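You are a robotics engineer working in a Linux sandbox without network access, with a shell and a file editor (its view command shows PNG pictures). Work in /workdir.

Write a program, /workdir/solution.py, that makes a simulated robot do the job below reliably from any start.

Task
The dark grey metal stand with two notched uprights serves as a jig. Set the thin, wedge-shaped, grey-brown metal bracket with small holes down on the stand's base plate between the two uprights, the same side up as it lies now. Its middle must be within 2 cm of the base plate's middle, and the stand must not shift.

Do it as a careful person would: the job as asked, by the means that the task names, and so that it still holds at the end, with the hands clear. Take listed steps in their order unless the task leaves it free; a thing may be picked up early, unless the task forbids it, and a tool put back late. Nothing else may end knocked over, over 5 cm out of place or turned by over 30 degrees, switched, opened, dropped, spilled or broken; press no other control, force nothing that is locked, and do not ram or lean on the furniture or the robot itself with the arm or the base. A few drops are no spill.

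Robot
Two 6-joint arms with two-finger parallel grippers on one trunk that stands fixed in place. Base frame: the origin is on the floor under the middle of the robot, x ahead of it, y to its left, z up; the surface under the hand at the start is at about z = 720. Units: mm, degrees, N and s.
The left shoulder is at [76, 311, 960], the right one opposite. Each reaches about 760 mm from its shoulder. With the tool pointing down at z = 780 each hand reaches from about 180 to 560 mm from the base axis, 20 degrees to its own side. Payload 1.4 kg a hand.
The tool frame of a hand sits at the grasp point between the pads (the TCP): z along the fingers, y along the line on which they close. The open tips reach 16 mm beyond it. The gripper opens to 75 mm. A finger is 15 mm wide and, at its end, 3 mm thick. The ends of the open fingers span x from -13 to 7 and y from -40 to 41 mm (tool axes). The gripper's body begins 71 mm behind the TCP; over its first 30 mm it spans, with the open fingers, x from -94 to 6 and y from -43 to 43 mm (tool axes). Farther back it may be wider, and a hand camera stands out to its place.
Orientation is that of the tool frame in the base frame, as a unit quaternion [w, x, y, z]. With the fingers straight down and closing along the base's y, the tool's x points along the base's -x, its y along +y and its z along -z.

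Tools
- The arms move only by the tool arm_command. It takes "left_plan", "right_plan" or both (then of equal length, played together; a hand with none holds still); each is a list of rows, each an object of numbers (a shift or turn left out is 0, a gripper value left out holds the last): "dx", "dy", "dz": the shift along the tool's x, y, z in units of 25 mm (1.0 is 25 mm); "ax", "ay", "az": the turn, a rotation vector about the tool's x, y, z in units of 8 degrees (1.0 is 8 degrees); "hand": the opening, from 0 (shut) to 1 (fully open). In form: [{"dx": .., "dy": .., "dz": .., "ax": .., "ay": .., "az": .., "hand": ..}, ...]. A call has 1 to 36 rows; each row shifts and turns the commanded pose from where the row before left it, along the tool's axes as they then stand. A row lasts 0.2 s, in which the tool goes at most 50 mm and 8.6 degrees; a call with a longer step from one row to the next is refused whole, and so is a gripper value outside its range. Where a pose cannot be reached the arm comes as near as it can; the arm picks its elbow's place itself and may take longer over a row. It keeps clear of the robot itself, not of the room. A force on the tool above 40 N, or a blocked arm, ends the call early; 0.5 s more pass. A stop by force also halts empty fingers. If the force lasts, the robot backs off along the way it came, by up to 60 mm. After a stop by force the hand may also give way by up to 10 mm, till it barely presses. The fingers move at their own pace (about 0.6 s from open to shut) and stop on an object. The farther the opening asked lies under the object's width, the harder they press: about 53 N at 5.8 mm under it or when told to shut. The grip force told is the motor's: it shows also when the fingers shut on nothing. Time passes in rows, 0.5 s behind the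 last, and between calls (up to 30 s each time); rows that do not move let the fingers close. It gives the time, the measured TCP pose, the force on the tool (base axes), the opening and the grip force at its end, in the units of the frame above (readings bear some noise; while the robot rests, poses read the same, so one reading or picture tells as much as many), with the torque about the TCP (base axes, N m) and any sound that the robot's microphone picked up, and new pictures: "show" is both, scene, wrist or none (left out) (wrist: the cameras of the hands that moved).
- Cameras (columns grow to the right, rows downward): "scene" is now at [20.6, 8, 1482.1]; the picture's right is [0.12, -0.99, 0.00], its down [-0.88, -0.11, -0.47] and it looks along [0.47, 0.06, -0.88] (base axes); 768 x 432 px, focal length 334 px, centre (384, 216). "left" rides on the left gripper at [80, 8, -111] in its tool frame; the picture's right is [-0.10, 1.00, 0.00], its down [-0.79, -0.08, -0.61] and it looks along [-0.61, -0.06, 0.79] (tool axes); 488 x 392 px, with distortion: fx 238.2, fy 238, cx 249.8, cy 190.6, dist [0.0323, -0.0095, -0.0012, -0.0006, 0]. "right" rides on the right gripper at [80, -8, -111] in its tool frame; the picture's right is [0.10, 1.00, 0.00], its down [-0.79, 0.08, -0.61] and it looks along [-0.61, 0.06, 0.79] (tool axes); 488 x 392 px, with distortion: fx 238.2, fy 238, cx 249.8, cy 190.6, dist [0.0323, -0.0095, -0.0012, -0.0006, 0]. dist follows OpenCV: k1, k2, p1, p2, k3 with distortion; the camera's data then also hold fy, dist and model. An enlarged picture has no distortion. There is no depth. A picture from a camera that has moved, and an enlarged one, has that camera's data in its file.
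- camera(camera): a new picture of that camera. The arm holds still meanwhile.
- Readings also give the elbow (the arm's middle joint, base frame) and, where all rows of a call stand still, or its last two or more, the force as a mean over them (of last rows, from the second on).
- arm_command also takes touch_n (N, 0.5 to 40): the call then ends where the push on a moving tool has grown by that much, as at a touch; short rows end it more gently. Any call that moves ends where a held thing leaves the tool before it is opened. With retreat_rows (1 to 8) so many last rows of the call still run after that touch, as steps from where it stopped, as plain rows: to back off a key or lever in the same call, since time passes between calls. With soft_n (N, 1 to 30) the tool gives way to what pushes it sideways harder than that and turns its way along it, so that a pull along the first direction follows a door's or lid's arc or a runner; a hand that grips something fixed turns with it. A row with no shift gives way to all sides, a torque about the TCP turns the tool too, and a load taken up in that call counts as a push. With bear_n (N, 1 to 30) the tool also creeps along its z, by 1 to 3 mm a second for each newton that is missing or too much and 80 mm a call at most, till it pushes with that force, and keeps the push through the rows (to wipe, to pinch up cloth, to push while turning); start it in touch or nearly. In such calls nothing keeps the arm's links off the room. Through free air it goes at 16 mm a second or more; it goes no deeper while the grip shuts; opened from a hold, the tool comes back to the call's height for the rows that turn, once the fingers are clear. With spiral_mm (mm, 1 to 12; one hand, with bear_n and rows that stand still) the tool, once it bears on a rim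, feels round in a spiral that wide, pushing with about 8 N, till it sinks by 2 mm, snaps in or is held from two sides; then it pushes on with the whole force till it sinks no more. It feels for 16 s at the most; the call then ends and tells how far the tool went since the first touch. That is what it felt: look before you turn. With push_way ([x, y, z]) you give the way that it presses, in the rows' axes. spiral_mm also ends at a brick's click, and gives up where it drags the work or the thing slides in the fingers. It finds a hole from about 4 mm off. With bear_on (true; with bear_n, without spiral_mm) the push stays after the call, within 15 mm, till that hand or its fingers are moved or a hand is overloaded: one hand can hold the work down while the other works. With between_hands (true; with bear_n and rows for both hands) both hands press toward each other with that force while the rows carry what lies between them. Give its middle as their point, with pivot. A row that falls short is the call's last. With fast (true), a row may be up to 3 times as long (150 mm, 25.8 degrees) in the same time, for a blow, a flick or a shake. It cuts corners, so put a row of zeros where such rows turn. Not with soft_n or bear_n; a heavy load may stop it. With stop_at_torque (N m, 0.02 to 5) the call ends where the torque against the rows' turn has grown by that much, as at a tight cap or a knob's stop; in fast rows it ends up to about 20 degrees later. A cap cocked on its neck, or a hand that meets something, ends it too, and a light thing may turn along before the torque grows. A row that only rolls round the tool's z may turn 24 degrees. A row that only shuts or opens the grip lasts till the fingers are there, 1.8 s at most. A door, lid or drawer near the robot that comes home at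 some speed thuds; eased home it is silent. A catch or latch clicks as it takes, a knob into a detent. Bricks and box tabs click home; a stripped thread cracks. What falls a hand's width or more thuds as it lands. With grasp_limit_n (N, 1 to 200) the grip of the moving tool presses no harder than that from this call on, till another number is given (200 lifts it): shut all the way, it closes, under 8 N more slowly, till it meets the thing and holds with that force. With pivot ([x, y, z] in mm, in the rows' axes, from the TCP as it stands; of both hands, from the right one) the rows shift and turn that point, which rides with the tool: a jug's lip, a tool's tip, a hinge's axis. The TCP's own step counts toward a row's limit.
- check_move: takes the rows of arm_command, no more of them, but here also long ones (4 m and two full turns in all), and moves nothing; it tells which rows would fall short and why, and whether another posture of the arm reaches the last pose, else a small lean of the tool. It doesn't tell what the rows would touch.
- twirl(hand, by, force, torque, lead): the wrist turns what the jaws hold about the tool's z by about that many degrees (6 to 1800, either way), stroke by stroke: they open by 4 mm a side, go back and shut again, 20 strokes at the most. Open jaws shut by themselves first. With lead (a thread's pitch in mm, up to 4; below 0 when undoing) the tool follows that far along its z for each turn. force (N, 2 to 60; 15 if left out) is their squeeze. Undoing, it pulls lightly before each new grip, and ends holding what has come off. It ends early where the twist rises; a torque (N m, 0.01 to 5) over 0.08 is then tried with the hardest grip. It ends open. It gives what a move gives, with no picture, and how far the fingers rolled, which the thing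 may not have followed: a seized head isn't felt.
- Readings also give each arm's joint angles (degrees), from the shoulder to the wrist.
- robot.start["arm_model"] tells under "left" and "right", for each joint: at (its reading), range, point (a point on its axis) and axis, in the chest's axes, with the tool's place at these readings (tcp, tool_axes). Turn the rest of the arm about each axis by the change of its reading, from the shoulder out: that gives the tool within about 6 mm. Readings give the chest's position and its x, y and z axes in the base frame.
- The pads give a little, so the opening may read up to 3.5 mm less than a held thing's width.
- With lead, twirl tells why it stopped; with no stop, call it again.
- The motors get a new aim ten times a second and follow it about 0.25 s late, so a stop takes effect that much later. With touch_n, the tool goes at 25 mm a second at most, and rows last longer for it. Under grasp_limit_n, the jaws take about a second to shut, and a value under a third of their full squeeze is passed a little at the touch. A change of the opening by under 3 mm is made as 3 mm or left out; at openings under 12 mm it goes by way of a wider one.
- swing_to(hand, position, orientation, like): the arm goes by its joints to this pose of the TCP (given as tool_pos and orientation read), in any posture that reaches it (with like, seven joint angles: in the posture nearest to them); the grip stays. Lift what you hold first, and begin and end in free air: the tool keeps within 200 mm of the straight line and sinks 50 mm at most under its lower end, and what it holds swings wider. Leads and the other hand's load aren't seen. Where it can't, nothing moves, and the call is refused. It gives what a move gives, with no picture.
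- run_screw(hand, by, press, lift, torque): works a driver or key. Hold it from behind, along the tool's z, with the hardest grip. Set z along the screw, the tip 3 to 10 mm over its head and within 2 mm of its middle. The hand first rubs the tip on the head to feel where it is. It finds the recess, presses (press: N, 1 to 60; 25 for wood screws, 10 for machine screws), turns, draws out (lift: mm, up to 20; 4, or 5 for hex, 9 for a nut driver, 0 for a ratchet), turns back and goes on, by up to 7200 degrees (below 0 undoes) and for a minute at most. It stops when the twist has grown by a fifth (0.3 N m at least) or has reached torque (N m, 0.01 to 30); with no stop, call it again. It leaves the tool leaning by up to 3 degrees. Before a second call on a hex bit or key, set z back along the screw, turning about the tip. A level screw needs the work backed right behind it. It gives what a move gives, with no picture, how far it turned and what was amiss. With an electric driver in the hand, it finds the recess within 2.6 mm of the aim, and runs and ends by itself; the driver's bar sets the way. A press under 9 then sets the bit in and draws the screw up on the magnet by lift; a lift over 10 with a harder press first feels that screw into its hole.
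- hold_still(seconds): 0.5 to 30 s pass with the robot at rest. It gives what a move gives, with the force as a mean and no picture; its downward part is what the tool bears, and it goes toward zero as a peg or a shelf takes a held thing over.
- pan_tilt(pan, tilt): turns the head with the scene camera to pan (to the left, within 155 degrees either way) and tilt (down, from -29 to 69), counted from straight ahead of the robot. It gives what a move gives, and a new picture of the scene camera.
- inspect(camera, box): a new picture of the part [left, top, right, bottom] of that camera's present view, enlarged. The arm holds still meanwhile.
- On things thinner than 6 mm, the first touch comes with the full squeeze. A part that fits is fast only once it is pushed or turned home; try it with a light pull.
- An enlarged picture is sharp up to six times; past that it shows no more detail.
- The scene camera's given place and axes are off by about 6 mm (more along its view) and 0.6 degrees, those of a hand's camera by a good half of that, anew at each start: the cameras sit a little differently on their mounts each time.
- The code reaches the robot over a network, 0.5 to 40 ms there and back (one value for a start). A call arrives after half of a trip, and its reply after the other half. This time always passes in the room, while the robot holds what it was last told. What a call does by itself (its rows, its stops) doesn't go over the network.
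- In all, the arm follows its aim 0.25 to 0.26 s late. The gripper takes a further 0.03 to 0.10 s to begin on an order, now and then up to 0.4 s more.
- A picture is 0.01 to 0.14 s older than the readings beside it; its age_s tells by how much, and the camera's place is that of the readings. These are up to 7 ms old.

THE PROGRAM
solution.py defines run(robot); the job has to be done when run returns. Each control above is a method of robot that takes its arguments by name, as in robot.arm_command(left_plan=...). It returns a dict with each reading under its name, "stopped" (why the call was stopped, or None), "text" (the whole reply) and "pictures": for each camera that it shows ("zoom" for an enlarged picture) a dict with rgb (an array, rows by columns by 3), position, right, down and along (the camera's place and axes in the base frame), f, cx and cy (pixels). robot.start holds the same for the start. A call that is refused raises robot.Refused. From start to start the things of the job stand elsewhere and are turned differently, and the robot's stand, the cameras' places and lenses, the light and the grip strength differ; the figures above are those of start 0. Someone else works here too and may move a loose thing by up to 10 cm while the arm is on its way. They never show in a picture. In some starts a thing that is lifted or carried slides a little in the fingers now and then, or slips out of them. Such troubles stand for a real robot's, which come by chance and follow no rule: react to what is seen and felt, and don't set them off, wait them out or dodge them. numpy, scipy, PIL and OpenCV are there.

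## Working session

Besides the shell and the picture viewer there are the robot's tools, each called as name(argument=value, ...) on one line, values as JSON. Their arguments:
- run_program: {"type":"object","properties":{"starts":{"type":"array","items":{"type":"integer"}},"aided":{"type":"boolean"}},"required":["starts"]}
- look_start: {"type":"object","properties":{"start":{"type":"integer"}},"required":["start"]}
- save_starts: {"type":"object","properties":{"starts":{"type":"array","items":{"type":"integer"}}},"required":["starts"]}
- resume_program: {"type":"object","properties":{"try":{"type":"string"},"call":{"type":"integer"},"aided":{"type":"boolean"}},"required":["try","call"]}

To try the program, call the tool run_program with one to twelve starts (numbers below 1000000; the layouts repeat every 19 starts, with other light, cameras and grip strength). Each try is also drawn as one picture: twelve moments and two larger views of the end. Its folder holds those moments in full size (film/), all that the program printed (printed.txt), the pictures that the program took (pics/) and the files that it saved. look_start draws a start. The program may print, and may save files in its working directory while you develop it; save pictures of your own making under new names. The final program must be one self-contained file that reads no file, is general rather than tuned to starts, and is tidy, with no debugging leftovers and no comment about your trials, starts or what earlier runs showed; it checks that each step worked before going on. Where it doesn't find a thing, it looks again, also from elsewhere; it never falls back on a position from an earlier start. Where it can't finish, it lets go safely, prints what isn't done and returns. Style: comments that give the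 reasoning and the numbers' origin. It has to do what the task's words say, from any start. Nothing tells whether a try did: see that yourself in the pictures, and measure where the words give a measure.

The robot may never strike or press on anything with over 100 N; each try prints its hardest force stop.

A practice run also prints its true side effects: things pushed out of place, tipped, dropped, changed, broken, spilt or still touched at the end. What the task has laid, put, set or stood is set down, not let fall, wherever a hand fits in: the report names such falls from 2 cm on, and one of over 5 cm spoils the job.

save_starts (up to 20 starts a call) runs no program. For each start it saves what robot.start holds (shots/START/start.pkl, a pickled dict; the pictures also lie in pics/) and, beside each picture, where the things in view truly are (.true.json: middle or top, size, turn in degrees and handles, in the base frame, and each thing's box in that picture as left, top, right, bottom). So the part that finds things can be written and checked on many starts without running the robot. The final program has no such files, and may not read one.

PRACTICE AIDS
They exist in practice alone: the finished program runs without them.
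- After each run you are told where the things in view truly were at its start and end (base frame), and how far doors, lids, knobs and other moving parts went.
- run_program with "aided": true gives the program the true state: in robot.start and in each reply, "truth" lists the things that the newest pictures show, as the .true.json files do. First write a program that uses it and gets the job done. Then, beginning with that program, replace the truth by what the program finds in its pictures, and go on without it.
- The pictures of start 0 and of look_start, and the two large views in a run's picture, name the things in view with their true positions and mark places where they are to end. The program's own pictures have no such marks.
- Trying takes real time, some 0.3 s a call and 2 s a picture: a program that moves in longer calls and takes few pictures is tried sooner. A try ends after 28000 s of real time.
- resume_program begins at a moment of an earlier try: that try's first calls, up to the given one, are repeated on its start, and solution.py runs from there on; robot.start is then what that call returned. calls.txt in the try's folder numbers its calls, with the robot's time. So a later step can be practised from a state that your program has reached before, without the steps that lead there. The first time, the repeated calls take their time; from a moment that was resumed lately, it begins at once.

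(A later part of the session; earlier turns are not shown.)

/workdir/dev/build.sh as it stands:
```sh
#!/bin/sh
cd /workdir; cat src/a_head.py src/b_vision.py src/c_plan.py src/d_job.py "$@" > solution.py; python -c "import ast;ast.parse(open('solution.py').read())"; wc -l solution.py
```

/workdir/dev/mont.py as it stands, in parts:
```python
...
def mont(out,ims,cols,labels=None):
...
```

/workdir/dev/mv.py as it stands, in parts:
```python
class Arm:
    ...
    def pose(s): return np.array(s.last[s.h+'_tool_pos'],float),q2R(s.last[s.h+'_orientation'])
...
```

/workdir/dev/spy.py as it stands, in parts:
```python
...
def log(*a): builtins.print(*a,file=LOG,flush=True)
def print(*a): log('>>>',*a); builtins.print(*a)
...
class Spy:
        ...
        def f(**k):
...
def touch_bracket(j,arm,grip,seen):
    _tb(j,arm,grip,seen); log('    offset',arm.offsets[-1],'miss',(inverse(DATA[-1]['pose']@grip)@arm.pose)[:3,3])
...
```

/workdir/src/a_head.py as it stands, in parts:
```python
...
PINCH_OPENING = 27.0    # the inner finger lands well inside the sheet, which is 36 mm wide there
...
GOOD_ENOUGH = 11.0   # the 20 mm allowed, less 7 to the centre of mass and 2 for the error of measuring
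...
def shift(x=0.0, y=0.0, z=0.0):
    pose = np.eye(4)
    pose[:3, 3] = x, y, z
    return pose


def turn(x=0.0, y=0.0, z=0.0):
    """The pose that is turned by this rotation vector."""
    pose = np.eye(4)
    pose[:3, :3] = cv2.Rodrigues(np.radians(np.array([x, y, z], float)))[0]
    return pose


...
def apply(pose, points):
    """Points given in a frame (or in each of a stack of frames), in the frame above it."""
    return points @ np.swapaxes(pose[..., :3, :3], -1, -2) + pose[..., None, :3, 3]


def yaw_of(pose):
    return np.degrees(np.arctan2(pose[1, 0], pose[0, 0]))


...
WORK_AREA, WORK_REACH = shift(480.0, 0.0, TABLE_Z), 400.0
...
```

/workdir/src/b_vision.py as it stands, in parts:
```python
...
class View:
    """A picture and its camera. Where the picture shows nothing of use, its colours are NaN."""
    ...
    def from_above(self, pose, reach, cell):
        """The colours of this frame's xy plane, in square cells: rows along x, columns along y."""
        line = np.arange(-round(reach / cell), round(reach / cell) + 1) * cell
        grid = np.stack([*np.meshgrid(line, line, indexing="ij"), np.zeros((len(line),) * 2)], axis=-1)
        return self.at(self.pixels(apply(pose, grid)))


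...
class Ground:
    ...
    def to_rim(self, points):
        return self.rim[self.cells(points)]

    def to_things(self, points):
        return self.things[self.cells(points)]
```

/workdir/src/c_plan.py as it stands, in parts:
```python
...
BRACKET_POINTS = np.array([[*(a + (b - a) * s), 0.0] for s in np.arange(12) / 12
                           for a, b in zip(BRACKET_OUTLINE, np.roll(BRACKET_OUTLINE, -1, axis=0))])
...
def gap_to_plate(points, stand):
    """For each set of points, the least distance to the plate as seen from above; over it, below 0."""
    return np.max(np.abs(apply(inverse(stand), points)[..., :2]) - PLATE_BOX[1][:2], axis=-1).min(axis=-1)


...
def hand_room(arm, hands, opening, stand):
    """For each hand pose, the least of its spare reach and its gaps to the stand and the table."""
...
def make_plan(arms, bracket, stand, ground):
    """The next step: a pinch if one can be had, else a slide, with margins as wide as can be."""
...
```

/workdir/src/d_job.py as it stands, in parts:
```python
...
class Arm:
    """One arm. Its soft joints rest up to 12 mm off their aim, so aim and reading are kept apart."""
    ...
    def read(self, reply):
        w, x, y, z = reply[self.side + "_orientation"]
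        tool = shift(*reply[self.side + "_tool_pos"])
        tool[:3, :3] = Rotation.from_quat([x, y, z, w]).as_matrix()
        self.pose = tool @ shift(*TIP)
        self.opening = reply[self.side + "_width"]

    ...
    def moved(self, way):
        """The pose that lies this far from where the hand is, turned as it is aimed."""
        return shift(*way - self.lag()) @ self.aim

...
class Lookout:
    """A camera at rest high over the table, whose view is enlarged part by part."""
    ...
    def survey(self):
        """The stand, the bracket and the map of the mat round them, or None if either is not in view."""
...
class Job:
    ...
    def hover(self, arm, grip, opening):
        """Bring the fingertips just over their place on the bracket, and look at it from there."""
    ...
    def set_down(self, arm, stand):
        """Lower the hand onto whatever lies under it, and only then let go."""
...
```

run_program(starts=[2001,56,60,53])

```text
start 2001: the program ran to its end; ended at 75 s after 70 calls; force stops 0; side effects: none; picture: runs/015_start2001/film.png
truly, at the start (base frame, mm): bent shield plate middle [523.0, 100.0, 722.0], turned -135.0 degrees; soldering iron rest middle [473.0, -196.0, 753.0], turned -45.0 degrees; red meter probe middle [457.0, -378.0, 727.0], turned -135.0 degrees; blue solder sucker middle [595.0, -218.0, 730.0], turned -135.0 degrees; black meter probe middle [485.0, -406.0, 727.0], turned -135.0 degrees
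truly, at the end (base frame, mm): bent shield plate middle [480.0, -192.0, 730.0], turned -134.0 degrees; soldering iron rest middle [473.0, -196.0, 753.0], turned -45.0 degrees; red meter probe middle [457.0, -378.0, 727.0], turned -135.0 degrees; black meter probe middle [485.0, -406.0, 727.0], turned -135.0 degrees; solder sucker plunger middle [518.0, -295.0, 730.0], slid to -0.0 (shut 0.0, open 36.0); red test lead middle [509.0, -472.0, 725.0]; solder sucker release button middle [554.0, -259.0, 743.0], slid to -0.0 (shut 0.0, open 3.0); black test lead middle [545.0, -489.0, 724.0]; blue solder sucker middle [595.0, -218.0, 730.0], turned -135.0 degrees
truly, parts that move: solder sucker plunger slides from 0 (shut) to 36 (open) mm: -0 at the start, -0 to -0 on the way, -0 at the end; solder sucker release button slides from 0 (shut) to 3 (open) mm: -0 at the start, -0 to -0 on the way, -0 at the end; multimeter dial turns from 0 (shut) to 180 (open) degrees: 0 at the start, 0 to 0 on the way, 0 at the end; red strip switch turns from -12 (shut) to 12 (open) degrees: -12 at the start, -12 to -12 on the way, -12 at the end
Done: the bracket lies on the base plate, 11 mm from its middle.

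start 56: the program ran to its end; ended at 74 s after 64 calls; force stops 0; side effects: none; picture: runs/015_start56/film.png
truly, at the start (base frame, mm): bent shield plate middle [600.0, 72.0, 722.0], turned -135.0 degrees; soldering iron rest middle [533.0, -130.0, 753.0], turned -45.0 degrees; solder sucker plunger middle [553.0, -331.0, 730.0], slid to -0.0 (shut 0.0, open 36.0); blue solder sucker middle [631.0, -253.0, 730.0], turned -135.0 degrees; red meter probe middle [493.0, -413.0, 727.0], turned -135.0 degrees
truly, at the end (base frame, mm): bent shield plate middle [530.0, -126.0, 730.0], turned -137.0 degrees; soldering iron rest middle [533.0, -130.0, 753.0], turned -45.0 degrees; red meter probe middle [493.0, -413.0, 727.0], turned -135.0 degrees; black meter probe middle [521.0, -441.0, 727.0], turned -135.0 degrees; solder sucker plunger middle [553.0, -331.0, 730.0], slid to -0.0 (shut 0.0, open 36.0); red test lead middle [544.0, -507.0, 725.0]; blue solder sucker middle [631.0, -253.0, 730.0], turned -135.0 degrees; black test lead middle [580.0, -524.0, 724.0]
truly, parts that move: solder sucker plunger slides from 0 (shut) to 36 (open) mm: -0 at the start, -0 to -0 on the way, -0 at the end; solder sucker release button slides from 0 (shut) to 3 (open) mm: -0 at the start, -0 to -0 on the way, -0 at the end; red strip switch turns from -12 (shut) to 12 (open) degrees: -12 at the start, -12 to -12 on the way, -12 at the end; multimeter dial turns from 0 (shut) to 180 (open) degrees: 0 at the start, 0 to 0 on the way, 0 at the end
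Done: the bracket lies on the base plate, 6 mm from its middle.

start 60: the program ran to its end; ended at 75 s after 71 calls; force stops 0; side effects: none; picture: runs/015_start60/film.png
truly, at the start (base frame, mm): bent shield plate middle [596.0, 111.0, 722.0], turned -135.0 degrees; soldering iron rest middle [598.0, -93.0, 753.0], turned -45.0 degrees; solder sucker plunger middle [589.0, -295.0, 730.0], slid to -0.0 (shut 0.0, open 36.0); red meter probe middle [528.0, -377.0, 727.0], turned -135.0 degrees; blue solder sucker middle [666.0, -218.0, 730.0], turned -135.0 degrees; black meter probe middle [556.0, -406.0, 727.0], turned -135.0 degrees
truly, at the end (base frame, mm): bent shield plate middle [591.0, -97.0, 730.0], turned -134.0 degrees; soldering iron rest middle [598.0, -93.0, 753.0], turned -45.0 degrees; red meter probe middle [528.0, -377.0, 727.0], turned -135.0 degrees; black meter probe middle [556.0, -406.0, 727.0], turned -135.0 degrees; solder sucker plunger middle [589.0, -295.0, 730.0], slid to -0.0 (shut 0.0, open 36.0); red test lead middle [580.0, -472.0, 725.0]
truly, parts that move: solder sucker plunger slides from 0 (shut) to 36 (open) mm: -0 at the start, -0 to -0 on the way, -0 at the end; solder sucker release button slides from 0 (shut) to 3 (open) mm: -0 at the start, -0 to -0 on the way, -0 at the end; multimeter dial turns from 0 (shut) to 180 (open) degrees: 0 at the start, 0 to 0 on the way, 0 at the end
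Done: the bracket lies on the base plate, 5 mm from its middle.

start 53: the program ran to its end; ended at 143 s after 97 calls; force stops 0; side effects: none; picture: runs/015_start53/film.png
truly, at the start (base frame, mm): bent shield plate middle [628.0, 93.0, 722.0], turned -135.0 degrees; soldering iron rest middle [501.0, -98.0, 753.0], turned -45.0 degrees; solder sucker plunger middle [553.0, -331.0, 730.0], slid to -0.0 (shut 0.0, open 36.0); blue solder sucker middle [630.0, -253.0, 730.0], turned -135.0 degrees; red meter probe middle [493.0, -413.0, 727.0], turned -135.0 degrees; black meter probe middle [521.0, -441.0, 727.0], turned -135.0 degrees; small flux brush middle [726.0, -132.0, 724.0], turned -133.0 degrees; block battery middle [714.0, -276.0, 744.0], turned -125.0 degrees; flux tin lid middle [764.0, -170.0, 739.0], turned -135.0 degrees; tin of flux paste middle [764.0, -170.0, 730.0], turned -135.0 degrees
truly, at the end (base frame, mm): bent shield plate middle [506.0, -96.0, 730.0], turned -136.0 degrees; soldering iron rest middle [501.0, -98.0, 753.0], turned -45.0 degrees; red meter probe middle [493.0, -413.0, 727.0], turned -135.0 degrees; black meter probe middle [521.0, -441.0, 727.0], turned -135.0 degrees; solder sucker plunger middle [553.0, -331.0, 730.0], slid to -0.0 (shut 0.0, open 36.0); red test lead middle [544.0, -507.0, 725.0]; blue solder sucker middle [630.0, -253.0, 730.0], turned -135.0 degrees
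truly, parts that move: solder sucker plunger slides from 0 (shut) to 36 (open) mm: -0 at the start, -0 to -0 on the way, -0 at the end; red strip switch turns from -12 (shut) to 12 (open) degrees: -12 at the start, -12 to -12 on the way, -12 at the end; multimeter dial turns from 0 (shut) to 180 (open) degrees: 0 at the start, 0 to 0 on the way, 0 at the end
Looking again: the bracket lies 16 mm from where it was thought to be.
Looking again: the bracket lies 31 mm from where it was thought to be.
Done: the bracket lies on the base plate, 6 mm from its middle.
```

```bash
cd /workdir && nproc && cat runs/012_start2001/pics/004_zoom.json | head -c 600; echo; cat > dev/mc.py <<'E'
exec(open('dev/data.py').read())
exec(open('src/c_plan.py').read())
exec(open('src/d_job.py').read())
import json,time,multiprocessing as mp
cv2.setNumThreads(1)
def load(f):
    j=json.load(open(f[:-4]+'.json')); j['rgb']=cv2.imread(f)[:,:,::-1]; return j
class Fake:
    def __init__(s,fs): s.fs=list(fs)
    def inspect(s,**k): return {'pictures':{'zoom':load(s.fs.pop(0))}}
class A:
    def __init__(s,side,sign): s.side=side; s.sign=sign
    def offset(s): return np.zeros(3)
ARMS=A('left',1.),A('right',-1.)
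def scene(d):
    fs=sorted(glob.glob(d+'/pics/*.png')); i=[k for k,f in enumerate(fs) if 'scene' in f][1]
    return Lookout(Fake(fs[i+1:]),'scene',{'pictures':{'scene':load(fs[i])}}).survey()
def one(d):
    stand0,b0,g=scene(d); rng=np.random.default_rng(abs(hash(d))%1000); out=[]
    for k in range(int(sys.argv[1])):
        while True:
            r,a=rng.uniform(30,100),rng.uniform(0,6.283); m=shift(r*np.cos(a),r*np.sin(a))
            if k%4==3: stand,b=m@stand0@turn(z=rng.uniform(-15,15)),b0
            else: stand,b=stand0,m@b0@turn(z=rng.uniform(-1,1)*float(sys.argv[2]))
            pts=apply(b,BRACKET_POINTS); sp=apply(stand,np.array([[x,y,0] for x in np.linspace(-99,99,12) for y in(-34,0,34)]))
            if g.to_rim(pts).min()>3 and g.to_things(pts).min()>5 and gap_to_plate(pts,stand)>3 and g.to_rim(sp).min()>0 and g.to_things(sp).min()>3: break
        b1=b; seq=''; tm=0
        for n in range(8):
            t=time.time(); p=make_plan(ARMS,b,stand,g); tm=max(tm,time.time()-t)
            if p is None: seq+='X'; break
            if isinstance(p,Pinch): seq+='P'; break
            seq+='s'; L=np.linalg.norm(p.way)
            b=shift(*(p.way*rng.uniform(.85,1)+rng.normal(0,5,2)))@b@turn(z=rng.normal(0,.08*L))
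            if g.to_rim(b[:3,3])<10: seq+='F'; break
        out.append((d[9:],k%4==3,seq,round(tm,1),b1[:2,3].round().tolist(),round(yaw_of(b1)),stand[:2,3].round().tolist(),b[:2,3].round().tolist(),round(yaw_of(b))))
    return out
if __name__=='__main__':
    ds=sorted(glob.glob('runs/011_*'))+[f'runs/012_start{n}' for n in range(55,62)]
    R=sum(mp.Pool().map(one,ds,1),[])
    import collections
    print(collections.Counter((r[1],r[2]) for r in R)); print('max time',sorted(r[3] for r in R)[-5:])
    for r in R:
        if r[2][-1]!='P': print(r)
E
timeout 550 python dev/mc.py 16 30
```

```text
2
{"position": [23.5, -0.1, 1484.5], "right": [-0.0013, -1.0, 0.0], "down": [-0.8662, 0.0012, -0.4997], "along": [0.4997, -0.0007, -0.8662], "f": 649.0, "cx": 387.8, "cy": 190.9, "age_s": 0.115}
```

```bash
cd /workdir; ps aux | grep -c "dev/mc.py"; ls -la dev/mc.py src; python - <<'E'
p='dev/mc.py'; s=open(p).read()
s=s.replace("        while True:\n","        for _ in range(500):\n")
s=s.replace("g.to_things(sp).min()>3: break\n","g.to_things(sp).min()>3: break\n        else:\n            print(d,k,'no sample',flush=True); continue\n")
s=s.replace("round(yaw_of(b))))\n","round(yaw_of(b)))); print(out[-1],flush=True)\n")
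open(p,'w').write(s)
E
export OMP_NUM_THREADS=1 OPENBLAS_NUM_THREADS=1; timeout 120 python dev/mc.py 4 30 > /tmp/mc.txt 2>&1; wc -l /tmp/mc.txt; head -50 /tmp/mc.txt
```

```text
1
-rw-r--r-- 1 agent agent 2316 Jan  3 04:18 dev/mc.py

src:
total 60
drwxr-xr-x  2 agent agent  4096 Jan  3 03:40 .
drwxr-xr-x 10 agent agent  4096 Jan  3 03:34 ..
-rw-r--r--  1 agent agent  6442 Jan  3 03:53 a_head.py
-rw-r--r--  1 agent agent 12701 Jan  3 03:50 b_vision.py
-rw-r--r--  1 agent agent 11518 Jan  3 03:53 c_plan.py
-rw-r--r--  1 agent agent 16004 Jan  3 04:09 d_job.py
78 /tmp/mc.txt
('start44', False, 'P', 0.0, [498.0, 18.0], -105, [474.0, -197.0], [498.0, 18.0], -105)
('start44', False, 'P', 0.0, [500.0, 22.0], -113, [474.0, -197.0], [500.0, 22.0], -113)
('start43', False, 'sP', 0.1, [581.0, 47.0], -120, [479.0, -119.0], [547.0, 41.0], -120)
('start43', False, 'P', 0.0, [522.0, 35.0], -115, [479.0, -119.0], [522.0, 35.0], -115)
('start43', False, 'sP', 0.1, [572.0, 52.0], -141, [479.0, -119.0], [533.0, 74.0], -145)
('start44', False, 'sP', 0.2, [555.0, 137.0], -137, [474.0, -197.0], [536.0, 66.0], -141)
('start43', True, 'P', 0.0, [515.0, 94.0], -135, [551.0, -120.0], [515.0, 94.0], -135)
('start44', True, 'P', 0.0, [521.0, 98.0], -135, [399.0, -176.0], [521.0, 98.0], -135)
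('start46', False, 'P', 0.0, [557.0, -28.0], -137, [373.0, -16.0], [557.0, -28.0], -137)
runs/011_start45 0 no sample
('start46', False, 'P', 0.0, [498.0, -87.0], -128, [373.0, -16.0], [498.0, -87.0], -128)
('start46', False, 'P', 0.0, [527.0, -3.0], -152, [373.0, -16.0], [527.0, -3.0], -152)
('start46', True, 'P', 0.0, [517.0, -42.0], -136, [343.0, -83.0], [517.0, -42.0], -136)
runs/011_start45 1 no sample
runs/011_start45 2 no sample
('start45', True, 'P', 0.0, [540.0, -50.0], -135, [384.0, -114.0], [540.0, -50.0], -135)
('start48', False, 'sP', 0.1, [655.0, -149.0], -114, [491.0, -84.0], [626.0, -143.0], -114)
('start47', False, 'sP', 0.2, [570.0, 102.0], -162, [364.0, -235.0], [519.0, 42.0], -162)
('start47', False, 'P', 0.0, [524.0, 23.0], -155, [364.0, -235.0], [524.0, 23.0], -155)
('start48', False, 'ssP', 0.1, [676.0, -87.0], -122, [491.0, -84.0], [602.0, -121.0], -121)
('start47', False, 'sP', 0.2, [583.0, 101.0], -150, [364.0, -235.0], [519.0, 35.0], -149)
('start47', True, 'P', 0.0, [563.0, 37.0], -136, [405.0, -259.0], [563.0, 37.0], -136)
('start48', False, 'sP', 0.1, [637.0, -77.0], -145, [491.0, -84.0], [618.0, -133.0], -144)
('start48', True, 'ssP', 0.2, [599.0, -110.0], -135, [486.0, -147.0], [562.0, -194.0], -148)
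('start49', False, 'sP', 0.1, [593.0, 33.0], -137, [476.0, -274.0], [547.0, 30.0], -136)
('start49', False, 'sP', 0.1, [606.0, 117.0], -138, [476.0, -274.0], [543.0, 37.0], -138)
('start49', False, 'sP', 0.1, [638.0, 47.0], -123, [476.0, -274.0], [567.0, 25.0], -125)
runs/011_start49 3 no sample
('start51', False, 'P', 0.0, [527.0, -111.0], -152, [381.0, -172.0], [527.0, -111.0], -152)
('start51', False, 'P', 0.0, [426.0, -36.0], -144, [381.0, -172.0], [426.0, -36.0], -144)
('start51', False, 'P', 0.0, [545.0, 11.0], -159, [381.0, -172.0], [545.0, 11.0], -159)
('start51', True, 'P', 0.0, [465.0, -32.0], -135, [385.0, -237.0], [465.0, -32.0], -135)
('start50', False, 'ssP', 0.4, [683.0, 107.0], -142, [389.0, -124.0], [570.0, -85.0], -140)
('start50', False, 'ssP', 0.4, [593.0, 28.0], -158, [389.0, -124.0], [584.0, -91.0], -141)
('start52', False, 'sP', 0.1, [556.0, 116.0], -115, [461.0, -107.0], [523.0, 89.0], -118)
('start50', False, 'sP', 0.3, [557.0, 118.0], -156, [389.0, -124.0], [500.0, 39.0], -151)
('start52', False, 'sP', 0.2, [575.0, 48.0], -150, [461.0, -107.0], [528.0, 57.0], -150)
('start50', True, 'sP', 0.2, [603.0, 99.0], -135, [368.0, -80.0], [579.0, 2.0], -138)
('start52', False, 'sP', 0.1, [544.0, 97.0], -107, [461.0, -107.0], [503.0, 62.0], -109)
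('start52', True, 'P', 0.0, [502.0, 78.0], -135, [381.0, -140.0], [502.0, 78.0], -135)
('start54', False, 'sP', 0.1, [633.0, -40.0], -142, [511.0, -174.0], [576.0, -14.0], -144)
('start54', False, 'sP', 0.1, [605.0, -36.0], -159, [511.0, -174.0], [565.0, -1.0], -159)
('start54', False, 'P', 0.0, [545.0, -19.0], -110, [511.0, -174.0], [545.0, -19.0], -110)
('start54', True, 'P', 0.0, [594.0, -4.0], -135, [496.0, -129.0], [594.0, -4.0], -135)
('start55', False, 'sP', 0.1, [631.0, -59.0], -149, [448.0, -182.0], [583.0, -23.0], -159)
('start55', False, 'P', 0.0, [553.0, -53.0], -158, [448.0, -182.0], [553.0, -53.0], -158)
('start55', False, 'sP', 0.2, [626.0, -34.0], -114, [448.0, -182.0], [606.0, -82.0], -111)
('start55', True, 'sP', 0.1, [584.0, -62.0], -135, [379.0, -181.0], [595.0, -104.0], -132)
('start56', False, 'ssP', 0.3, [628.0, 23.0], -136, [529.0, -131.0], [490.0, -33.0], -128)
('start56', False, 'sP', 0.2, [637.0, 145.0], -155, [529.0, -131.0], [541.0, 28.0], -151)
```

```bash
cd /workdir && tail -28 /tmp/mc.txt | grep -v "P', "; cat > dev/gm.py <<'E'
import sys
src=open('dev/mc.py').read().split("if __name__")[0]; exec(src)
ims=[]
for d in sys.argv[1:]:
    stand,b,g=scene(d)
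    fs=sorted(glob.glob(d+'/pics/*.png')); i=[k for k,f in enumerate(fs) if 'scene' in f][1]
    v=View(load(fs[i+1])); v.colours=load(fs[i+1])['rgb'][:,:,::-1].astype(np.float32).copy()
    im=np.nan_to_num(v.from_above(WORK_AREA,WORK_REACH,2.0)).astype(np.uint8)
    im[g.things==0]=im[g.things==0]//2+np.array([0,0,120],np.uint8); im[g.rim==0]//=3
    ims.append(im[::-1,::-1].copy())
mont('/tmp/m.png',ims,4,sys.argv[1:])
E
python dev/gm.py runs/011_start45 runs/011_start49 runs/011_start53 runs/012_start60
```

```text
Counter({(False, 'sP'): 32, (False, 'P'): 15, (True, 'P'): 9, (True, 'sP'): 6, (False, 'ssP'): 5, (True, 'ssP'): 2, (False, 'sssP'): 2, (True, 'sssP'): 1})
max time [0.7, 1.6, 4.7, 4.8, 14.5]
```

View /tmp/m.png

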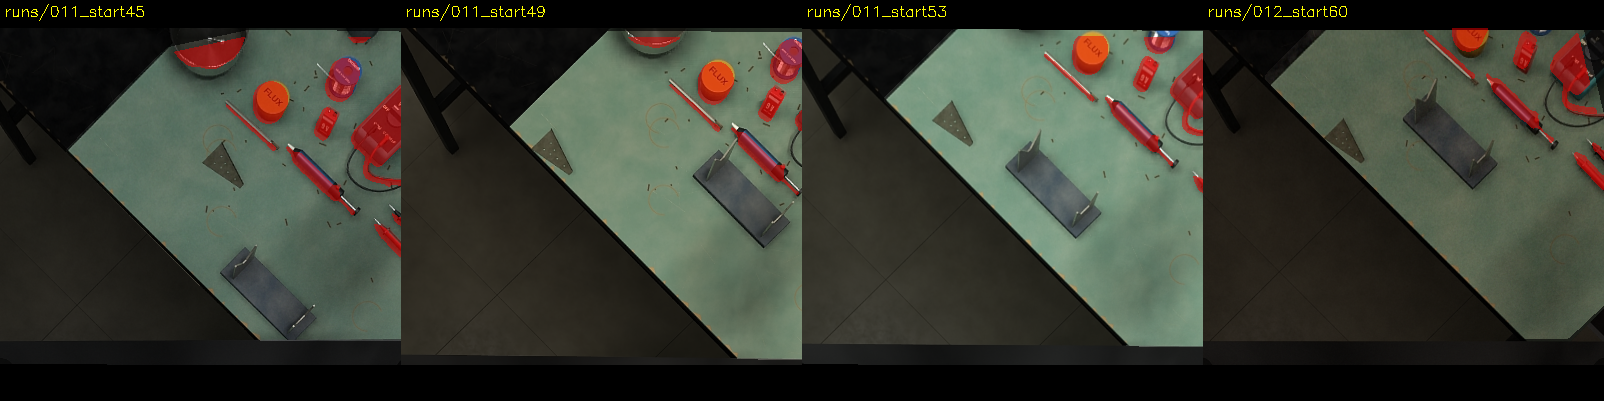

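```bash
cd /workdir && python - <<'E'
p='dev/mc.py'; s=open(p).read()
s=s.replace("if g.to_rim(pts).min()>3 and g.to_things(pts).min()>5 and gap_to_plate(pts,stand)>3 and g.to_rim(sp).min()>0 and g.to_things(sp).min()>3: break",
"if gap_to_plate(pts,stand)>3 and ((g.to_rim(sp).min()>0 and g.to_things(sp).min()>3) if k%4==3 else (g.to_rim(pts).min()>0 and g.to_things(pts).min()>5)): break")
open(p,'w').write(s)
E
export OMP_NUM_THREADS=1 OPENBLAS_NUM_THREADS=1; timeout 280 python dev/mc.py 20 30 > /tmp/mc.txt 2>&1; grep -c start /tmp/mc.txt; grep -v "P', " /tmp/mc.txt | sort | uniq | head -30;  timeout 280 python dev/mc.py 8 180 > /tmp/mc2.txt 2>&1; grep -c start /tmp/mc2.txt; grep -v "P', " /tmp/mc2.txt | sort | uniq | head -30
```

```text
382
('start60', True, 'X', 6.1, [605.0, 117.0], -135, [643.0, -65.0], [605.0, 117.0], -135)
('start60', True, 'X', 6.5, [605.0, 117.0], -135, [660.0, -116.0], [605.0, 117.0], -135)
Counter({(False, 'sP'): 135, (False, 'P'): 96, (False, 'ssP'): 42, (True, 'sP'): 42, (True, 'P'): 40, (False, 'sssP'): 9, (True, 'ssP'): 8, (False, 'ssssP'): 3, (True, 'sssP'): 3, (True, 'X'): 2})
max time [12.4, 14.6, 15.6, 18.9, 62.3]
152
Counter({(False, 'sP'): 63, (False, 'P'): 23, (False, 'ssP'): 22, (True, 'P'): 17, (True, 'sP'): 17, (True, 'ssP'): 3, (False, 'sssP'): 3, (False, 'ssssP'): 3, (True, 'sssP'): 1})
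max time [8.6, 8.8, 9.3, 9.7, 12.1]
```

```bash
cd /workdir && cat > dev/fault3.py <<'E'

# ==== practice-only: turn the bracket round first (where it can be pinched at once), miss the first pinch, re-pinch once on the plate
def scramble(job,sign):
    for _ in range(3):
        try:
            job.take_stock(); plan=make_plan(job.arms,job.bracket,job.stand,job.ground)
            if not isinstance(plan,Pinch) or gap_to_plate(apply(job.bracket,BRACKET_POINTS),job.stand)<45 or job.ground.to_rim(job.bracket[:3,3])<55: return
            arm=plan.arm; seen,offset=job.hover(arm,plan.grip,PINCH_OPENING); job.touch_bracket(arm,plan.grip,seen)
            arm.go(arm.aim,opening=0.0); start=shift(*offset)@plan.route[0]; arm.go(start@plan.grip,step=10.)
            best=0
            for a in range(10,100,10):
                if hand_room(arm,(plan.route[0]@turn(z=a*sign)@plan.grip)[None],14.,job.stand)[0]<15: break
                best=a*sign
            log('>>> scramble',best); arm.go(start@turn(z=best)@plan.grip); job.set_down(arm,shift(*offset)@job.stand); return
        except Setback as e: log('>>> scramble setback',e)
ST=dict(miss=False,again=True)
_go=Arm.go
def go(arm,*poses,step=40.0,opening=None):
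    if ST['miss'] and opening==0.0 and 20<arm.opening<35 and arm.pose[2,3]<760:
        ST['miss']=False; log('>>> missing on purpose')
        _go(arm,shift(z=12)@arm.moved(np.zeros(3))); _go(arm,shift(z=8)@arm.aim); return _go(arm,arm.aim,opening=0.0)
    return _go(arm,*poses,step=step,opening=opening)
Arm.go=go
_ts=Job.take_stock
def take_stock(j):
    d=_ts(j)
    if d<GOOD_ENOUGH and ST['again']: ST['again']=False; log('>>> again on purpose',d); return 15.
    return d
Job.take_stock=take_stock
_wk=Job.work
def work(j):
    scramble(j,-1); scramble(j,-1); ST['miss']=True
    return _wk(j)
Job.work=work
E
dev/build.sh dev/spy.py dev/fault3.py
```

```text
1032 solution.py
```

run_program(starts=[61,46,51,60,49,54])

```text
start 61: the program ran to its end; ended at 125 s after 130 calls; force stops 0; side effects: none; picture: runs/016_start61/film.png
truly, at the start (base frame, mm): bent shield plate middle [490.0, -5.0, 722.0], turned -135.0 degrees; soldering iron rest middle [321.0, -154.0, 753.0], turned -45.0 degrees; solder sucker plunger middle [447.0, -295.0, 730.0], slid to -0.0 (shut 0.0, open 36.0); red meter probe middle [387.0, -378.0, 727.0], turned -135.0 degrees; blue solder sucker middle [524.0, -218.0, 730.0], turned -135.0 degrees; black meter probe middle [415.0, -406.0, 727.0], turned -135.0 degrees; red test lead middle [438.0, -472.0, 725.0]; block battery middle [608.0, -240.0, 744.0], turned -125.0 degrees; black test lead middle [474.0, -489.0, 724.0]; teal multimeter middle [615.0, -375.0, 741.0], turned -135.0 degrees; small flux brush middle [619.0, -97.0, 724.0], turned -133.0 degrees
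truly, at the end (base frame, mm): bent shield plate middle [328.0, -150.0, 730.0], turned 42.0 degrees; soldering iron rest middle [317.0, -150.0, 753.0], turned -47.0 degrees; red meter probe middle [387.0, -378.0, 727.0], turned -135.0 degrees; black meter probe middle [415.0, -406.0, 727.0], turned -135.0 degrees; solder sucker plunger middle [447.0, -295.0, 730.0], slid to -0.0 (shut 0.0, open 36.0); red test lead middle [438.0, -472.0, 725.0]; solder sucker release button middle [483.0, -259.0, 743.0], slid to -0.0 (shut 0.0, open 3.0); black test lead middle [474.0, -489.0, 724.0]; blue solder sucker middle [524.0, -218.0, 730.0], turned -135.0 degrees; multimeter dial middle [607.0, -367.0, 757.0], turned to 0.0 degrees (shut 0.0, open 180.0); teal multimeter middle [615.0, -375.0, 741.0], turned -135.0 degrees; block battery middle [608.0, -240.0, 744.0], turned -125.0 degrees
truly, parts that move: solder sucker plunger slides from 0 (shut) to 36 (open) mm: -0 at the start, -0 to -0 on the way, -0 at the end; multimeter dial turns from 0 (shut) to 180 (open) degrees: 0 at the start, 0 to 0 on the way, 0 at the end; solder sucker release button slides from 0 (shut) to 3 (open) mm: -0 at the start, -0 to -0 on the way, -0 at the end
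Looking again: the bracket lies 15 mm from where it was thought to be.
Done: the bracket lies on the base plate, 9 mm from its middle.

start 46: the program ran to its end; ended at 140 s after 143 calls; force stops 0; side effects: none; picture: runs/016_start46/film.png
truly, at the start (base frame, mm): bent shield plate middle [518.0, -48.0, 722.0], turned -135.0 degrees; soldering iron rest middle [373.0, -23.0, 753.0], turned -45.0 degrees; solder sucker plunger middle [482.0, -260.0, 730.0], slid to -0.0 (shut 0.0, open 36.0); solder sucker release button middle [518.0, -224.0, 743.0], slid to -0.0 (shut 0.0, open 3.0); red meter probe middle [422.0, -342.0, 727.0], turned -135.0 degrees; blue solder sucker middle [560.0, -183.0, 730.0], turned -135.0 degrees; black meter probe middle [450.0, -370.0, 727.0], turned -135.0 degrees; red test lead middle [473.0, -437.0, 725.0]; block battery middle [643.0, -205.0, 744.0], turned -125.0 degrees; multimeter dial middle [643.0, -332.0, 757.0], turned to 0.0 degrees (shut 0.0, open 180.0); black test lead middle [509.0, -454.0, 724.0]; teal multimeter middle [651.0, -339.0, 741.0], turned -135.0 degrees; small flux brush middle [655.0, -61.0, 724.0], turned -133.0 degrees; flux tin lid middle [693.0, -99.0, 739.0], turned -135.0 degrees; tin of flux paste middle [693.0, -99.0, 730.0], turned -135.0 degrees; reel of solder wire middle [741.0, -229.0, 737.0], turned -135.0 degrees
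truly, at the end (base frame, mm): bent shield plate middle [376.0, -20.0, 730.0], turned 47.0 degrees; soldering iron rest middle [373.0, -23.0, 753.0], turned -45.0 degrees; red meter probe middle [422.0, -342.0, 727.0], turned -135.0 degrees; black meter probe middle [450.0, -370.0, 727.0], turned -135.0 degrees; solder sucker plunger middle [482.0, -260.0, 730.0], slid to -0.0 (shut 0.0, open 36.0); red test lead middle [473.0, -437.0, 725.0]; black test lead middle [509.0, -454.0, 724.0]; blue solder sucker middle [560.0, -183.0, 730.0], turned -135.0 degrees; multimeter dial middle [643.0, -332.0, 757.0], turned to 0.0 degrees (shut 0.0, open 180.0)
truly, parts that move: solder sucker plunger slides from 0 (shut) to 36 (open) mm: -0 at the start, -0 to -0 on the way, -0 at the end; solder sucker release button slides from 0 (shut) to 3 (open) mm: -0 at the start, -0 to -0 on the way, -0 at the end; multimeter dial turns from 0 (shut) to 180 (open) degrees: 0 at the start, 0 to 0 on the way, 0 at the end
Looking again: the bracket is not in the fingers.
Done: the bracket lies on the base plate, 1 mm from its middle.

start 51: the program ran to its end; ended at 90 s after 105 calls; force stops 0; side effects: none; picture: runs/016_start51/film.png
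truly, at the start (base frame, mm): bent shield plate middle [465.0, -30.0, 722.0], turned -135.0 degrees; soldering iron rest middle [381.0, -170.0, 753.0], turned -45.0 degrees; solder sucker plunger middle [482.0, -331.0, 730.0], slid to -0.0 (shut 0.0, open 36.0); red meter probe middle [422.0, -413.0, 727.0], turned -135.0 degrees; blue solder sucker middle [560.0, -253.0, 730.0], turned -135.0 degrees; black meter probe middle [450.0, -441.0, 727.0], turned -135.0 degrees; block battery middle [643.0, -276.0, 744.0], turned -125.0 degrees; red test lead middle [473.0, -507.0, 725.0]; small flux brush middle [655.0, -132.0, 724.0], turned -133.0 degrees; flux tin lid middle [693.0, -170.0, 739.0], turned -135.0 degrees
truly, at the end (base frame, mm): bent shield plate middle [382.0, -171.0, 730.0], turned -134.0 degrees; soldering iron rest middle [381.0, -170.0, 753.0], turned -45.0 degrees; red meter probe middle [422.0, -413.0, 727.0], turned -135.0 degrees; black meter probe middle [450.0, -441.0, 727.0], turned -135.0 degrees; solder sucker plunger middle [482.0, -331.0, 730.0], slid to -0.0 (shut 0.0, open 36.0); red test lead middle [473.0, -507.0, 725.0]; blue solder sucker middle [560.0, -253.0, 730.0], turned -135.0 degrees; black test lead middle [509.0, -525.0, 724.0]; multimeter dial middle [643.0, -402.0, 757.0], turned to 0.0 degrees (shut 0.0, open 180.0)
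truly, parts that move: solder sucker plunger slides from 0 (shut) to 36 (open) mm: -0 at the start, -0 to -0 on the way, -0 at the end; multimeter dial turns from 0 (shut) to 180 (open) degrees: 0 at the start, 0 to 0 on the way, 0 at the end; solder sucker release button slides from 0 (shut) to 3 (open) mm: -0 at the start, -0 to -0 on the way, -0 at the end
Looking again: the bracket is not in the fingers.
Done: the bracket lies on the base plate, 3 mm from its middle.

start 60: the program ran to its end; ended at 119 s after 131 calls; force stops 0; side effects: none; picture: runs/016_start60/film.png
truly, at the start (base frame, mm): bent shield plate middle [596.0, 111.0, 722.0], turned -135.0 degrees; soldering iron rest middle [598.0, -93.0, 753.0], turned -45.0 degrees; solder sucker plunger middle [589.0, -295.0, 730.0], slid to -0.0 (shut 0.0, open 36.0); red meter probe middle [528.0, -377.0, 727.0], turned -135.0 degrees; blue solder sucker middle [666.0, -218.0, 730.0], turned -135.0 degrees; black meter probe middle [556.0, -406.0, 727.0], turned -135.0 degrees
truly, at the end (base frame, mm): bent shield plate middle [594.0, -96.0, 730.0], turned -133.0 degrees; soldering iron rest middle [598.0, -93.0, 753.0], turned -45.0 degrees; red meter probe middle [528.0, -377.0, 727.0], turned -135.0 degrees; black meter probe middle [556.0, -406.0, 727.0], turned -135.0 degrees; solder sucker plunger middle [589.0, -295.0, 730.0], slid to -0.0 (shut 0.0, open 36.0); red test lead middle [580.0, -472.0, 725.0]
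truly, parts that move: solder sucker plunger slides from 0 (shut) to 36 (open) mm: -0 at the start, -0 to -0 on the way, -0 at the end; solder sucker release button slides from 0 (shut) to 3 (open) mm: -0 at the start, -0 to -0 on the way, -0 at the end; multimeter dial turns from 0 (shut) to 180 (open) degrees: 0 at the start, 0 to 0 on the way, 0 at the end
Looking again: the bracket lies 16 mm from where it was thought to be.
Looking again: the bracket is not in the fingers.
Done: the bracket lies on the base plate, 1 mm from its middle.

start 49: the program ran to its end; ended at 144 s after 152 calls; force stops 0; side effects: none; picture: runs/016_start49/film.png
truly, at the start (base frame, mm): bent shield plate middle [589.0, 105.0, 722.0], turned -135.0 degrees; soldering iron rest middle [503.0, -258.0, 753.0], turned -45.0 degrees; solder sucker plunger middle [518.0, -366.0, 730.0], slid to -0.0 (shut 0.0, open 36.0); blue solder sucker middle [595.0, -289.0, 730.0], turned -135.0 degrees; red meter probe middle [457.0, -448.0, 727.0], turned -135.0 degrees
truly, at the end (base frame, mm): bent shield plate middle [501.0, -260.0, 730.0], turned -133.0 degrees; soldering iron rest middle [503.0, -258.0, 753.0], turned -45.0 degrees; red meter probe middle [457.0, -448.0, 727.0], turned -135.0 degrees; solder sucker plunger middle [518.0, -366.0, 730.0], slid to -0.0 (shut 0.0, open 36.0); black meter probe middle [485.0, -476.0, 727.0], turned -135.0 degrees; solder sucker release button middle [554.0, -330.0, 743.0], slid to -0.0 (shut 0.0, open 3.0); red test lead middle [509.0, -543.0, 725.0]; blue solder sucker middle [595.0, -289.0, 730.0], turned -135.0 degrees; black test lead middle [545.0, -560.0, 724.0]
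truly, parts that move: solder sucker plunger slides from 0 (shut) to 36 (open) mm: -0 at the start, -0 to -0 on the way, -0 at the end; solder sucker release button slides from 0 (shut) to 3 (open) mm: -0 at the start, -0 to -0 on the way, -0 at the end; red strip switch turns from -12 (shut) to 12 (open) degrees: -12 at the start, -12 to -12 on the way, -12 at the end; multimeter dial turns from 0 (shut) to 180 (open) degrees: 0 at the start, 0 to 0 on the way, 0 at the end
Looking again: the bracket lies 28 mm from where it was thought to be.
Looking again: the bracket lies 40 mm from where it was thought to be.
Looking again: the bracket is not in the fingers.
Done: the bracket lies on the base plate, 1 mm from its middle.

start 54: the program ran to its end; ended at 114 s after 124 calls; force stops 0; side effects: none; picture: runs/016_start54/film.png
truly, at the start (base frame, mm): bent shield plate middle [604.0, -10.0, 722.0], turned -135.0 degrees; soldering iron rest middle [522.0, -180.0, 753.0], turned -45.0 degrees; solder sucker plunger middle [482.0, -331.0, 730.0], slid to -0.0 (shut 0.0, open 36.0); blue solder sucker middle [560.0, -253.0, 730.0], turned -135.0 degrees; red meter probe middle [422.0, -413.0, 727.0], turned -135.0 degrees; black meter probe middle [450.0, -441.0, 727.0], turned -135.0 degrees
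truly, at the end (base frame, mm): bent shield plate middle [520.0, -180.0, 730.0], turned -136.0 degrees; soldering iron rest middle [522.0, -180.0, 753.0], turned -45.0 degrees; red meter probe middle [422.0, -413.0, 727.0], turned -135.0 degrees; black meter probe middle [450.0, -441.0, 727.0], turned -135.0 degrees; solder sucker plunger middle [482.0, -331.0, 730.0], slid to -0.0 (shut 0.0, open 36.0); solder sucker release button middle [518.0, -295.0, 743.0], slid to -0.0 (shut 0.0, open 3.0); red test lead middle [473.0, -507.0, 725.0]; blue solder sucker middle [560.0, -253.0, 730.0], turned -135.0 degrees; black test lead middle [509.0, -524.0, 724.0]; multimeter dial middle [643.0, -402.0, 757.0], turned to 0.0 degrees (shut 0.0, open 180.0)
truly, parts that move: solder sucker plunger slides from 0 (shut) to 36 (open) mm: -0 at the start, -0 to -0 on the way, -0 at the end; multimeter dial turns from 0 (shut) to 180 (open) degrees: 0 at the start, 0 to 0 on the way, 0 at the end; solder sucker release button slides from 0 (shut) to 3 (open) mm: -0 at the start, -0 to -0 on the way, -0 at the end; red strip switch turns from -12 (shut) to 12 (open) degrees: -12 at the start, -12 to -12 on the way, -12 at the end
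Looking again: the bracket is not in the fingers.
Done: the bracket lies on the base plate, 1 mm from its middle.
```

```bash
cd /workdir && awk '/SURVEY/{n++} n>=3' runs/016_start61/log.txt | grep -v "bared 0.0\| see .* bracket [13] .*xx" | grep -v "see [0-9]* bracket 3\|see [0-9]* plate" | cut -c1-175
```

```text
SURVEY scene [489.2  -1.  720. ] 134 [ 313.8 -152.4] -135 rel [-231.1   17.8] 
PLAN ('Slide', ('left', 25, 11), array([-40,   0]))
    see 11 bracket 1 match 1.74 [489.  -1. 720.] 134 vs guess [1.4 0.  0. ] [-0. -0. -2.]
SURVEY scene [489.  -1. 720.] 134 [ 313.6 -152.4] -135 rel [-231.    17.8] 
PLAN ('Slide', ('left', 25, 11), array([-40,   0]))
  46.3 left 10 [459.3, 19.3, 876.2] [-6.9, 5.7, 0.3] 0.0 
  47.4 left 3 [472.8, 9.1, 831.5] [-5.3, 3.3, 0.4] 0.0 
    see 12 bracket 1 match 1.74 [498.7 -13.4 719.5] 135 vs guess [-15.7   1.6  -0.5] [0.3 0.6 1.5]
>>> Looking again: the bracket lies 15 mm from where it was thought to be.
  48.6 left 3 [467.2, 13.9, 862.8] [-0.6, 0.2, -2.0] 0.0 
  51.4 left 11 [265.3, 339.1, 982.9] [0.1, -0.4, -2.2] 0.0 
    see 14 bracket 1 match 1.74 [488.9  -1.1 720. ] 134 vs guess [ 1.4  0.1 -0. ] [-0. -0. -2.]
SURVEY scene [488.9  -1.1 720. ] 134 [ 313.6 -152.5] -135 rel [-231.    17.8] 
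PLAN ('Slide', ('left', 25, 11), array([-40,   0]))
  56.1 left 11 [467.2, 8.3, 875.1] [-8.1, 6.7, -0.4] 0.0 
  57.2 left 3 [481.0, -2.6, 831.3] [-2.9, 1.8, 0.4] 0.0 
    see 15 bracket 1 match 1.72 [498.4 -13.9 719.5] 135 vs guess [-1.2  0.2  0.3] [0.4 1.1 1.5]
  58.7 left 4 [499.8, -15.7, 771.1] [-5.2, 2.1, 2.4] 0.0 
  59.6 left 2 [503.9, -19.0, 750.8] [-1.4, 0.1, 1.2] 0.0 
    see 16 bracket 1 match 1.69 [497.  -13.3 720.8] 136 vs guess [-0.3  0.5  1.9] [ 0.  -0.4  0.5]
  60.9 left 3 [504.6, -21.7, 742.3] [-7.5, 6.9, 3.6] 0.0 
  61.6 left 1 [507.4, -21.8, 742.5] [3.1, -2.8, 2.8] 0.0 
    see 17 bracket 1 match 1.68 [497.3 -14.  721.3] 136 vs guess [-0.7  0.4  0.4] [-0.1 -0.3  0.1]
    offset [  8.4 -11.4  -0.8] miss [-6.6 -0.3 -0.9]
  63.3 left 5 [482.5, -23.1, 742.9] [7.6, -5.1, 0.3] 0.0 
  64.2 left 2 [466.9, -22.5, 742.9] [5.7, -3.3, 1.2] 0.0 
  66.6 left 9 [439.2, 0.1, 868.3] [5.1, -3.2, 0.4] 0.0 
  69.3 left 11 [264.9, 337.8, 984.2] [-0.8, 0.6, -3.5] 0.0 
    see 19 bracket 1 match 1.75 [448.    4.3 720. ] 134 vs guess [ 0.3 -0.2 -0. ] [-0.  -0.  -1.9]
SURVEY scene [448.    4.3 720. ] 134 [ 313.8 -152.1] -135 rel [-205.6  -15.1] 
PLAN ('Pinch', ('right', 15, 162), [array([448.,   4.]), array([523., -70.]), array([ 378., -216.]), array([ 314., -152.])])
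  75.1 right 16 [472.0, -50.8, 839.7] [-9.7, -7.1, -1.1] 27.0 
  76.3 right 3 [467.7, -34.8, 798.4] [0.7, -0.3, 1.9] 27.0 
    see 20 bracket 1 match 1.66 [454.3   5.1 715.8] 135 vs guess [ 8.8  2.9 -0.6] [0.7 0.6 0.6]
  77.7 right 4 [451.5, -7.7, 739.6] [0.2, 0.2, 2.8] 27.0 
  78.4 right 1 [448.0, -8.3, 737.3] [6.5, 2.7, 0.5] 26.9 
    see 21 bracket 1 match 1.58 [456.4   5.9 718. ] 135 vs guess [-1.5 -0.9  1.8] [ 0.7 -0.6  0.3]
  79.6 right 3 [448.1, -8.1, 736.7] [-5.6, -4.8, 4.3] 27.0 
  80.3 right 1 [448.1, -8.0, 736.3] [-7.2, -5.9, 7.3] 27.0 
    see 22 bracket 1 match 1.62 [456.4   5.8 717.6] 135 vs guess [-0.1  0.1 -0.4] [0.4 0.1 0. ]
    offset [ 6.9  1.9 -3.6] miss [ 0.   1.6 -0.5]
>>> missing on purpose
  81.2 right 1 [449.8, -9.7, 736.6] [-2.0, 0.2, 6.2] 27.0 
  81.9 right 1 [449.9, -9.9, 736.9] [-0.8, -1.0, 6.4] 27.0 
  83.4 right 4 [452.0, -8.1, 737.2] [-2.3, -1.7, 4.1] 0.0 
  84.3 right 2 [451.5, -8.4, 737.9] [2.4, 2.7, -0.8] 0.0 
    see 24 bracket 1 match 1.64 [461.3   5.1 720. ] 134 vs guess [-1.4 -2.1  0. ] [0.3 0.2 0.2]
    held ('1.64', [-1.0, -2.0, 0.0]) ('1.64', [-1.0, -2.0, 0.0])
  88.6 right 18 [376.4, -207.0, 737.3] [5.7, 1.3, -2.6] 0.0 
    see 26 bracket 1 match 1.73 [ 389.5 -215.7  718. ] 46 vs guess [-1.7 -1.3 -2. ] [ 0.7  0.1 -0.1]
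    held ('1.73', [-1.0, -2.0, 1.0]) ('1.73', [-1.0, -2.0, 1.0])
  90.7 right 7 [307.9, -146.8, 756.2] [3.4, 0.6, -3.0] 0.0 
    see 28 bracket 1 match 1.60 [ 324.  -156.1  733. ] 43 vs guess [ 0.1 -3.9 13. ] [-2.1  1.4 -2.2]
    held ('1.69', [-1.0, -2.0, 1.0]) ('1.60', [2.0, -3.0, 6.0])
    see 29 bay 1 match 1.46 [ 311.5 -162.3  718.1] -137 vs guess [16.   0.3 -0.2] [-0.1 -1.8 -1.8]
  91.6 right 1 [309.1, -141.7, 758.2] [-1.6, -2.4, 0.2] 0.0 
    see 31 bracket 1 match 1.62 [ 325.4 -150.8  735.4] 43 vs guess [ 0.3 -3.9 15.4] [-2.8  1.3 -2.2]
    held ('1.77', [-1.0, -2.0, 0.0]) ('1.62', [2.0, -3.0, 6.0])
    see 32 bay 1 match 1.50 [ 313.  -161.1  717.9] -137 vs guess [14.   0.6 -0.4] [-0.1 -2.  -1.7]
  93.5 right 6 [309.7, -141.0, 743.1] [-2.7, -2.6, 11.2] 0.0 
  94.3 right 1 [309.7, -140.9, 743.0] [-3.3, -4.6, 17.1] 0.0 
  95.0 right 1 [309.7, -140.9, 743.2] [-2.1, -3.6, 13.1] 0.0 
  96.9 right 4 [309.7, -141.2, 744.2] [-0.2, -1.2, 0.9] 13.9 
  98.8 right 7 [277.1, -162.2, 834.2] [1.3, -1.2, -3.4] 13.9 
  100.8 right 6 [262.6, -343.2, 950.1] [-3.8, 3.0, -1.9] 13.9 
    see 34 bracket 1 match 1.80 [ 311.5 -145.6  728. ] 45 vs guess [0.2 3.5 0. ] [-0.   0.  -3.4]
SURVEY scene [ 311.5 -145.6  728. ] 45 [ 310. -148.] -137 rel [-2.8 -0.7] 
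>>> again on purpose 0.663544815430387
PLAN ('Pinch', ('right', 15, 162), [array([ 312., -146.]), array([ 310., -148.])])
  104.4 right 6 [279.1, -159.4, 845.9] [-0.4, -3.3, 0.8] 27.0 
  105.5 right 3 [292.5, -150.2, 801.2] [0.6, -1.3, 2.4] 27.0 
    see 35 bracket 1 match 1.76 [ 322.4 -151.6  724. ] 46 vs guess [-3.6 -4.  -0.2] [0.6 1.4 1.2]
  107.0 right 4 [309.4, -147.0, 743.7] [-4.5, -1.4, 6.4] 27.0 
  107.7 right 1 [312.0, -145.3, 744.9] [-2.7, -1.4, 2.4] 27.0 
    see 36 bracket 1 match 1.63 [ 327.  -149.   724.6] 45 vs guess [ 3.8 -0.4  0.2] [-0.2  0.5 -0.6]
  108.9 right 3 [312.3, -143.9, 743.0] [-5.8, -2.9, 15.9] 26.9 
  109.7 right 1 [312.8, -143.6, 742.7] [-6.8, -3.4, 24.1] 26.9 
    see 37 bracket 1 match 1.63 [ 327.3 -147.6  724.1] 46 vs guess [ 1.3  0.8 -0.5] [0.4 0.  0.4]
    offset [12.4 -6.1 -3.2] miss [ 3.2 -1.9 -1.3]
  111.2 right 4 [322.1, -138.2, 742.7] [-4.4, -3.1, 19.8] 0.0 
  112.2 right 2 [322.7, -139.8, 743.2] [2.9, 4.0, 3.8] 0.0 
    see 39 bracket 1 match 1.80 [ 338.8 -147.6  723.9] 45 vs guess [ 1.  -2.5  3.9] [ 0.1  1.7 -0. ]
    held ('1.75', [1.0, -2.0, -0.0]) ('1.80', [2.0, -2.0, 1.0])
  113.3 right 2 [303.8, -149.6, 754.9] [1.7, 0.5, -3.4] 0.0 
    see 41 bracket 1 match 1.65 [ 320.5 -158.3  732.8] 42 vs guess [ 1.8 -3.6 12.8] [-1.2  3.2 -0.6]
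    held ('1.74', [-0.0, -2.0, -1.0]) ('1.65', [3.0, -3.0, 4.0])
    see 42 bay 1 match 1.14 [ 313.4 -162.1  717.2] -137 vs guess [16.  -0.4  0.2] [ 0.  -2.   0.4]
  114.3 right 2 [313.3, -142.0, 758.5] [-2.6, -2.3, 1.0] 0.0 
    see 44 bracket 1 match 1.65 [ 330.7 -150.3  735.7] 42 vs guess [ 2.4 -3.8 15.7] [-1.8  2.9 -0.9]
    held ('1.75', [0.0, -2.0, -0.0]) ('1.65', [4.0, -2.0, 5.0])
    see 45 bay 1 match 1.54 [ 315.6 -158.6  717.9] -137 vs guess [12.  -1.5  0.8] [ 0.2 -1.1  0.6]
  116.3 right 6 [315.2, -140.0, 743.3] [-2.6, -2.3, 9.8] 0.0 
  117.0 right 1 [315.1, -140.0, 743.2] [-2.6, -2.8, 14.3] 0.0 
  117.7 right 1 [315.2, -140.0, 743.3] [-0.2, -2.2, 12.3] 0.0 
  119.2 right 4 [316.8, -137.9, 743.0] [-1.3, -0.6, 9.3] 13.9 
  121.2 right 7 [282.7, -157.7, 834.3] [1.9, -0.4, -3.3] 13.9 
  122.9 right 6 [263.2, -343.9, 949.9] [-4.5, 1.8, -2.6] 13.9 
    see 47 bracket 1 match 1.80 [ 320.9 -147.5  728. ] 42 vs guess [-0.8  3.9  0. ] [-0.   0.   2.3]
SURVEY scene [ 320.9 -147.5  728. ] 42 [ 310. -148.] -137 rel [-8.3  7. ] 
>>> Done: the bracket lies on the base plate, 9 mm from its middle.
```

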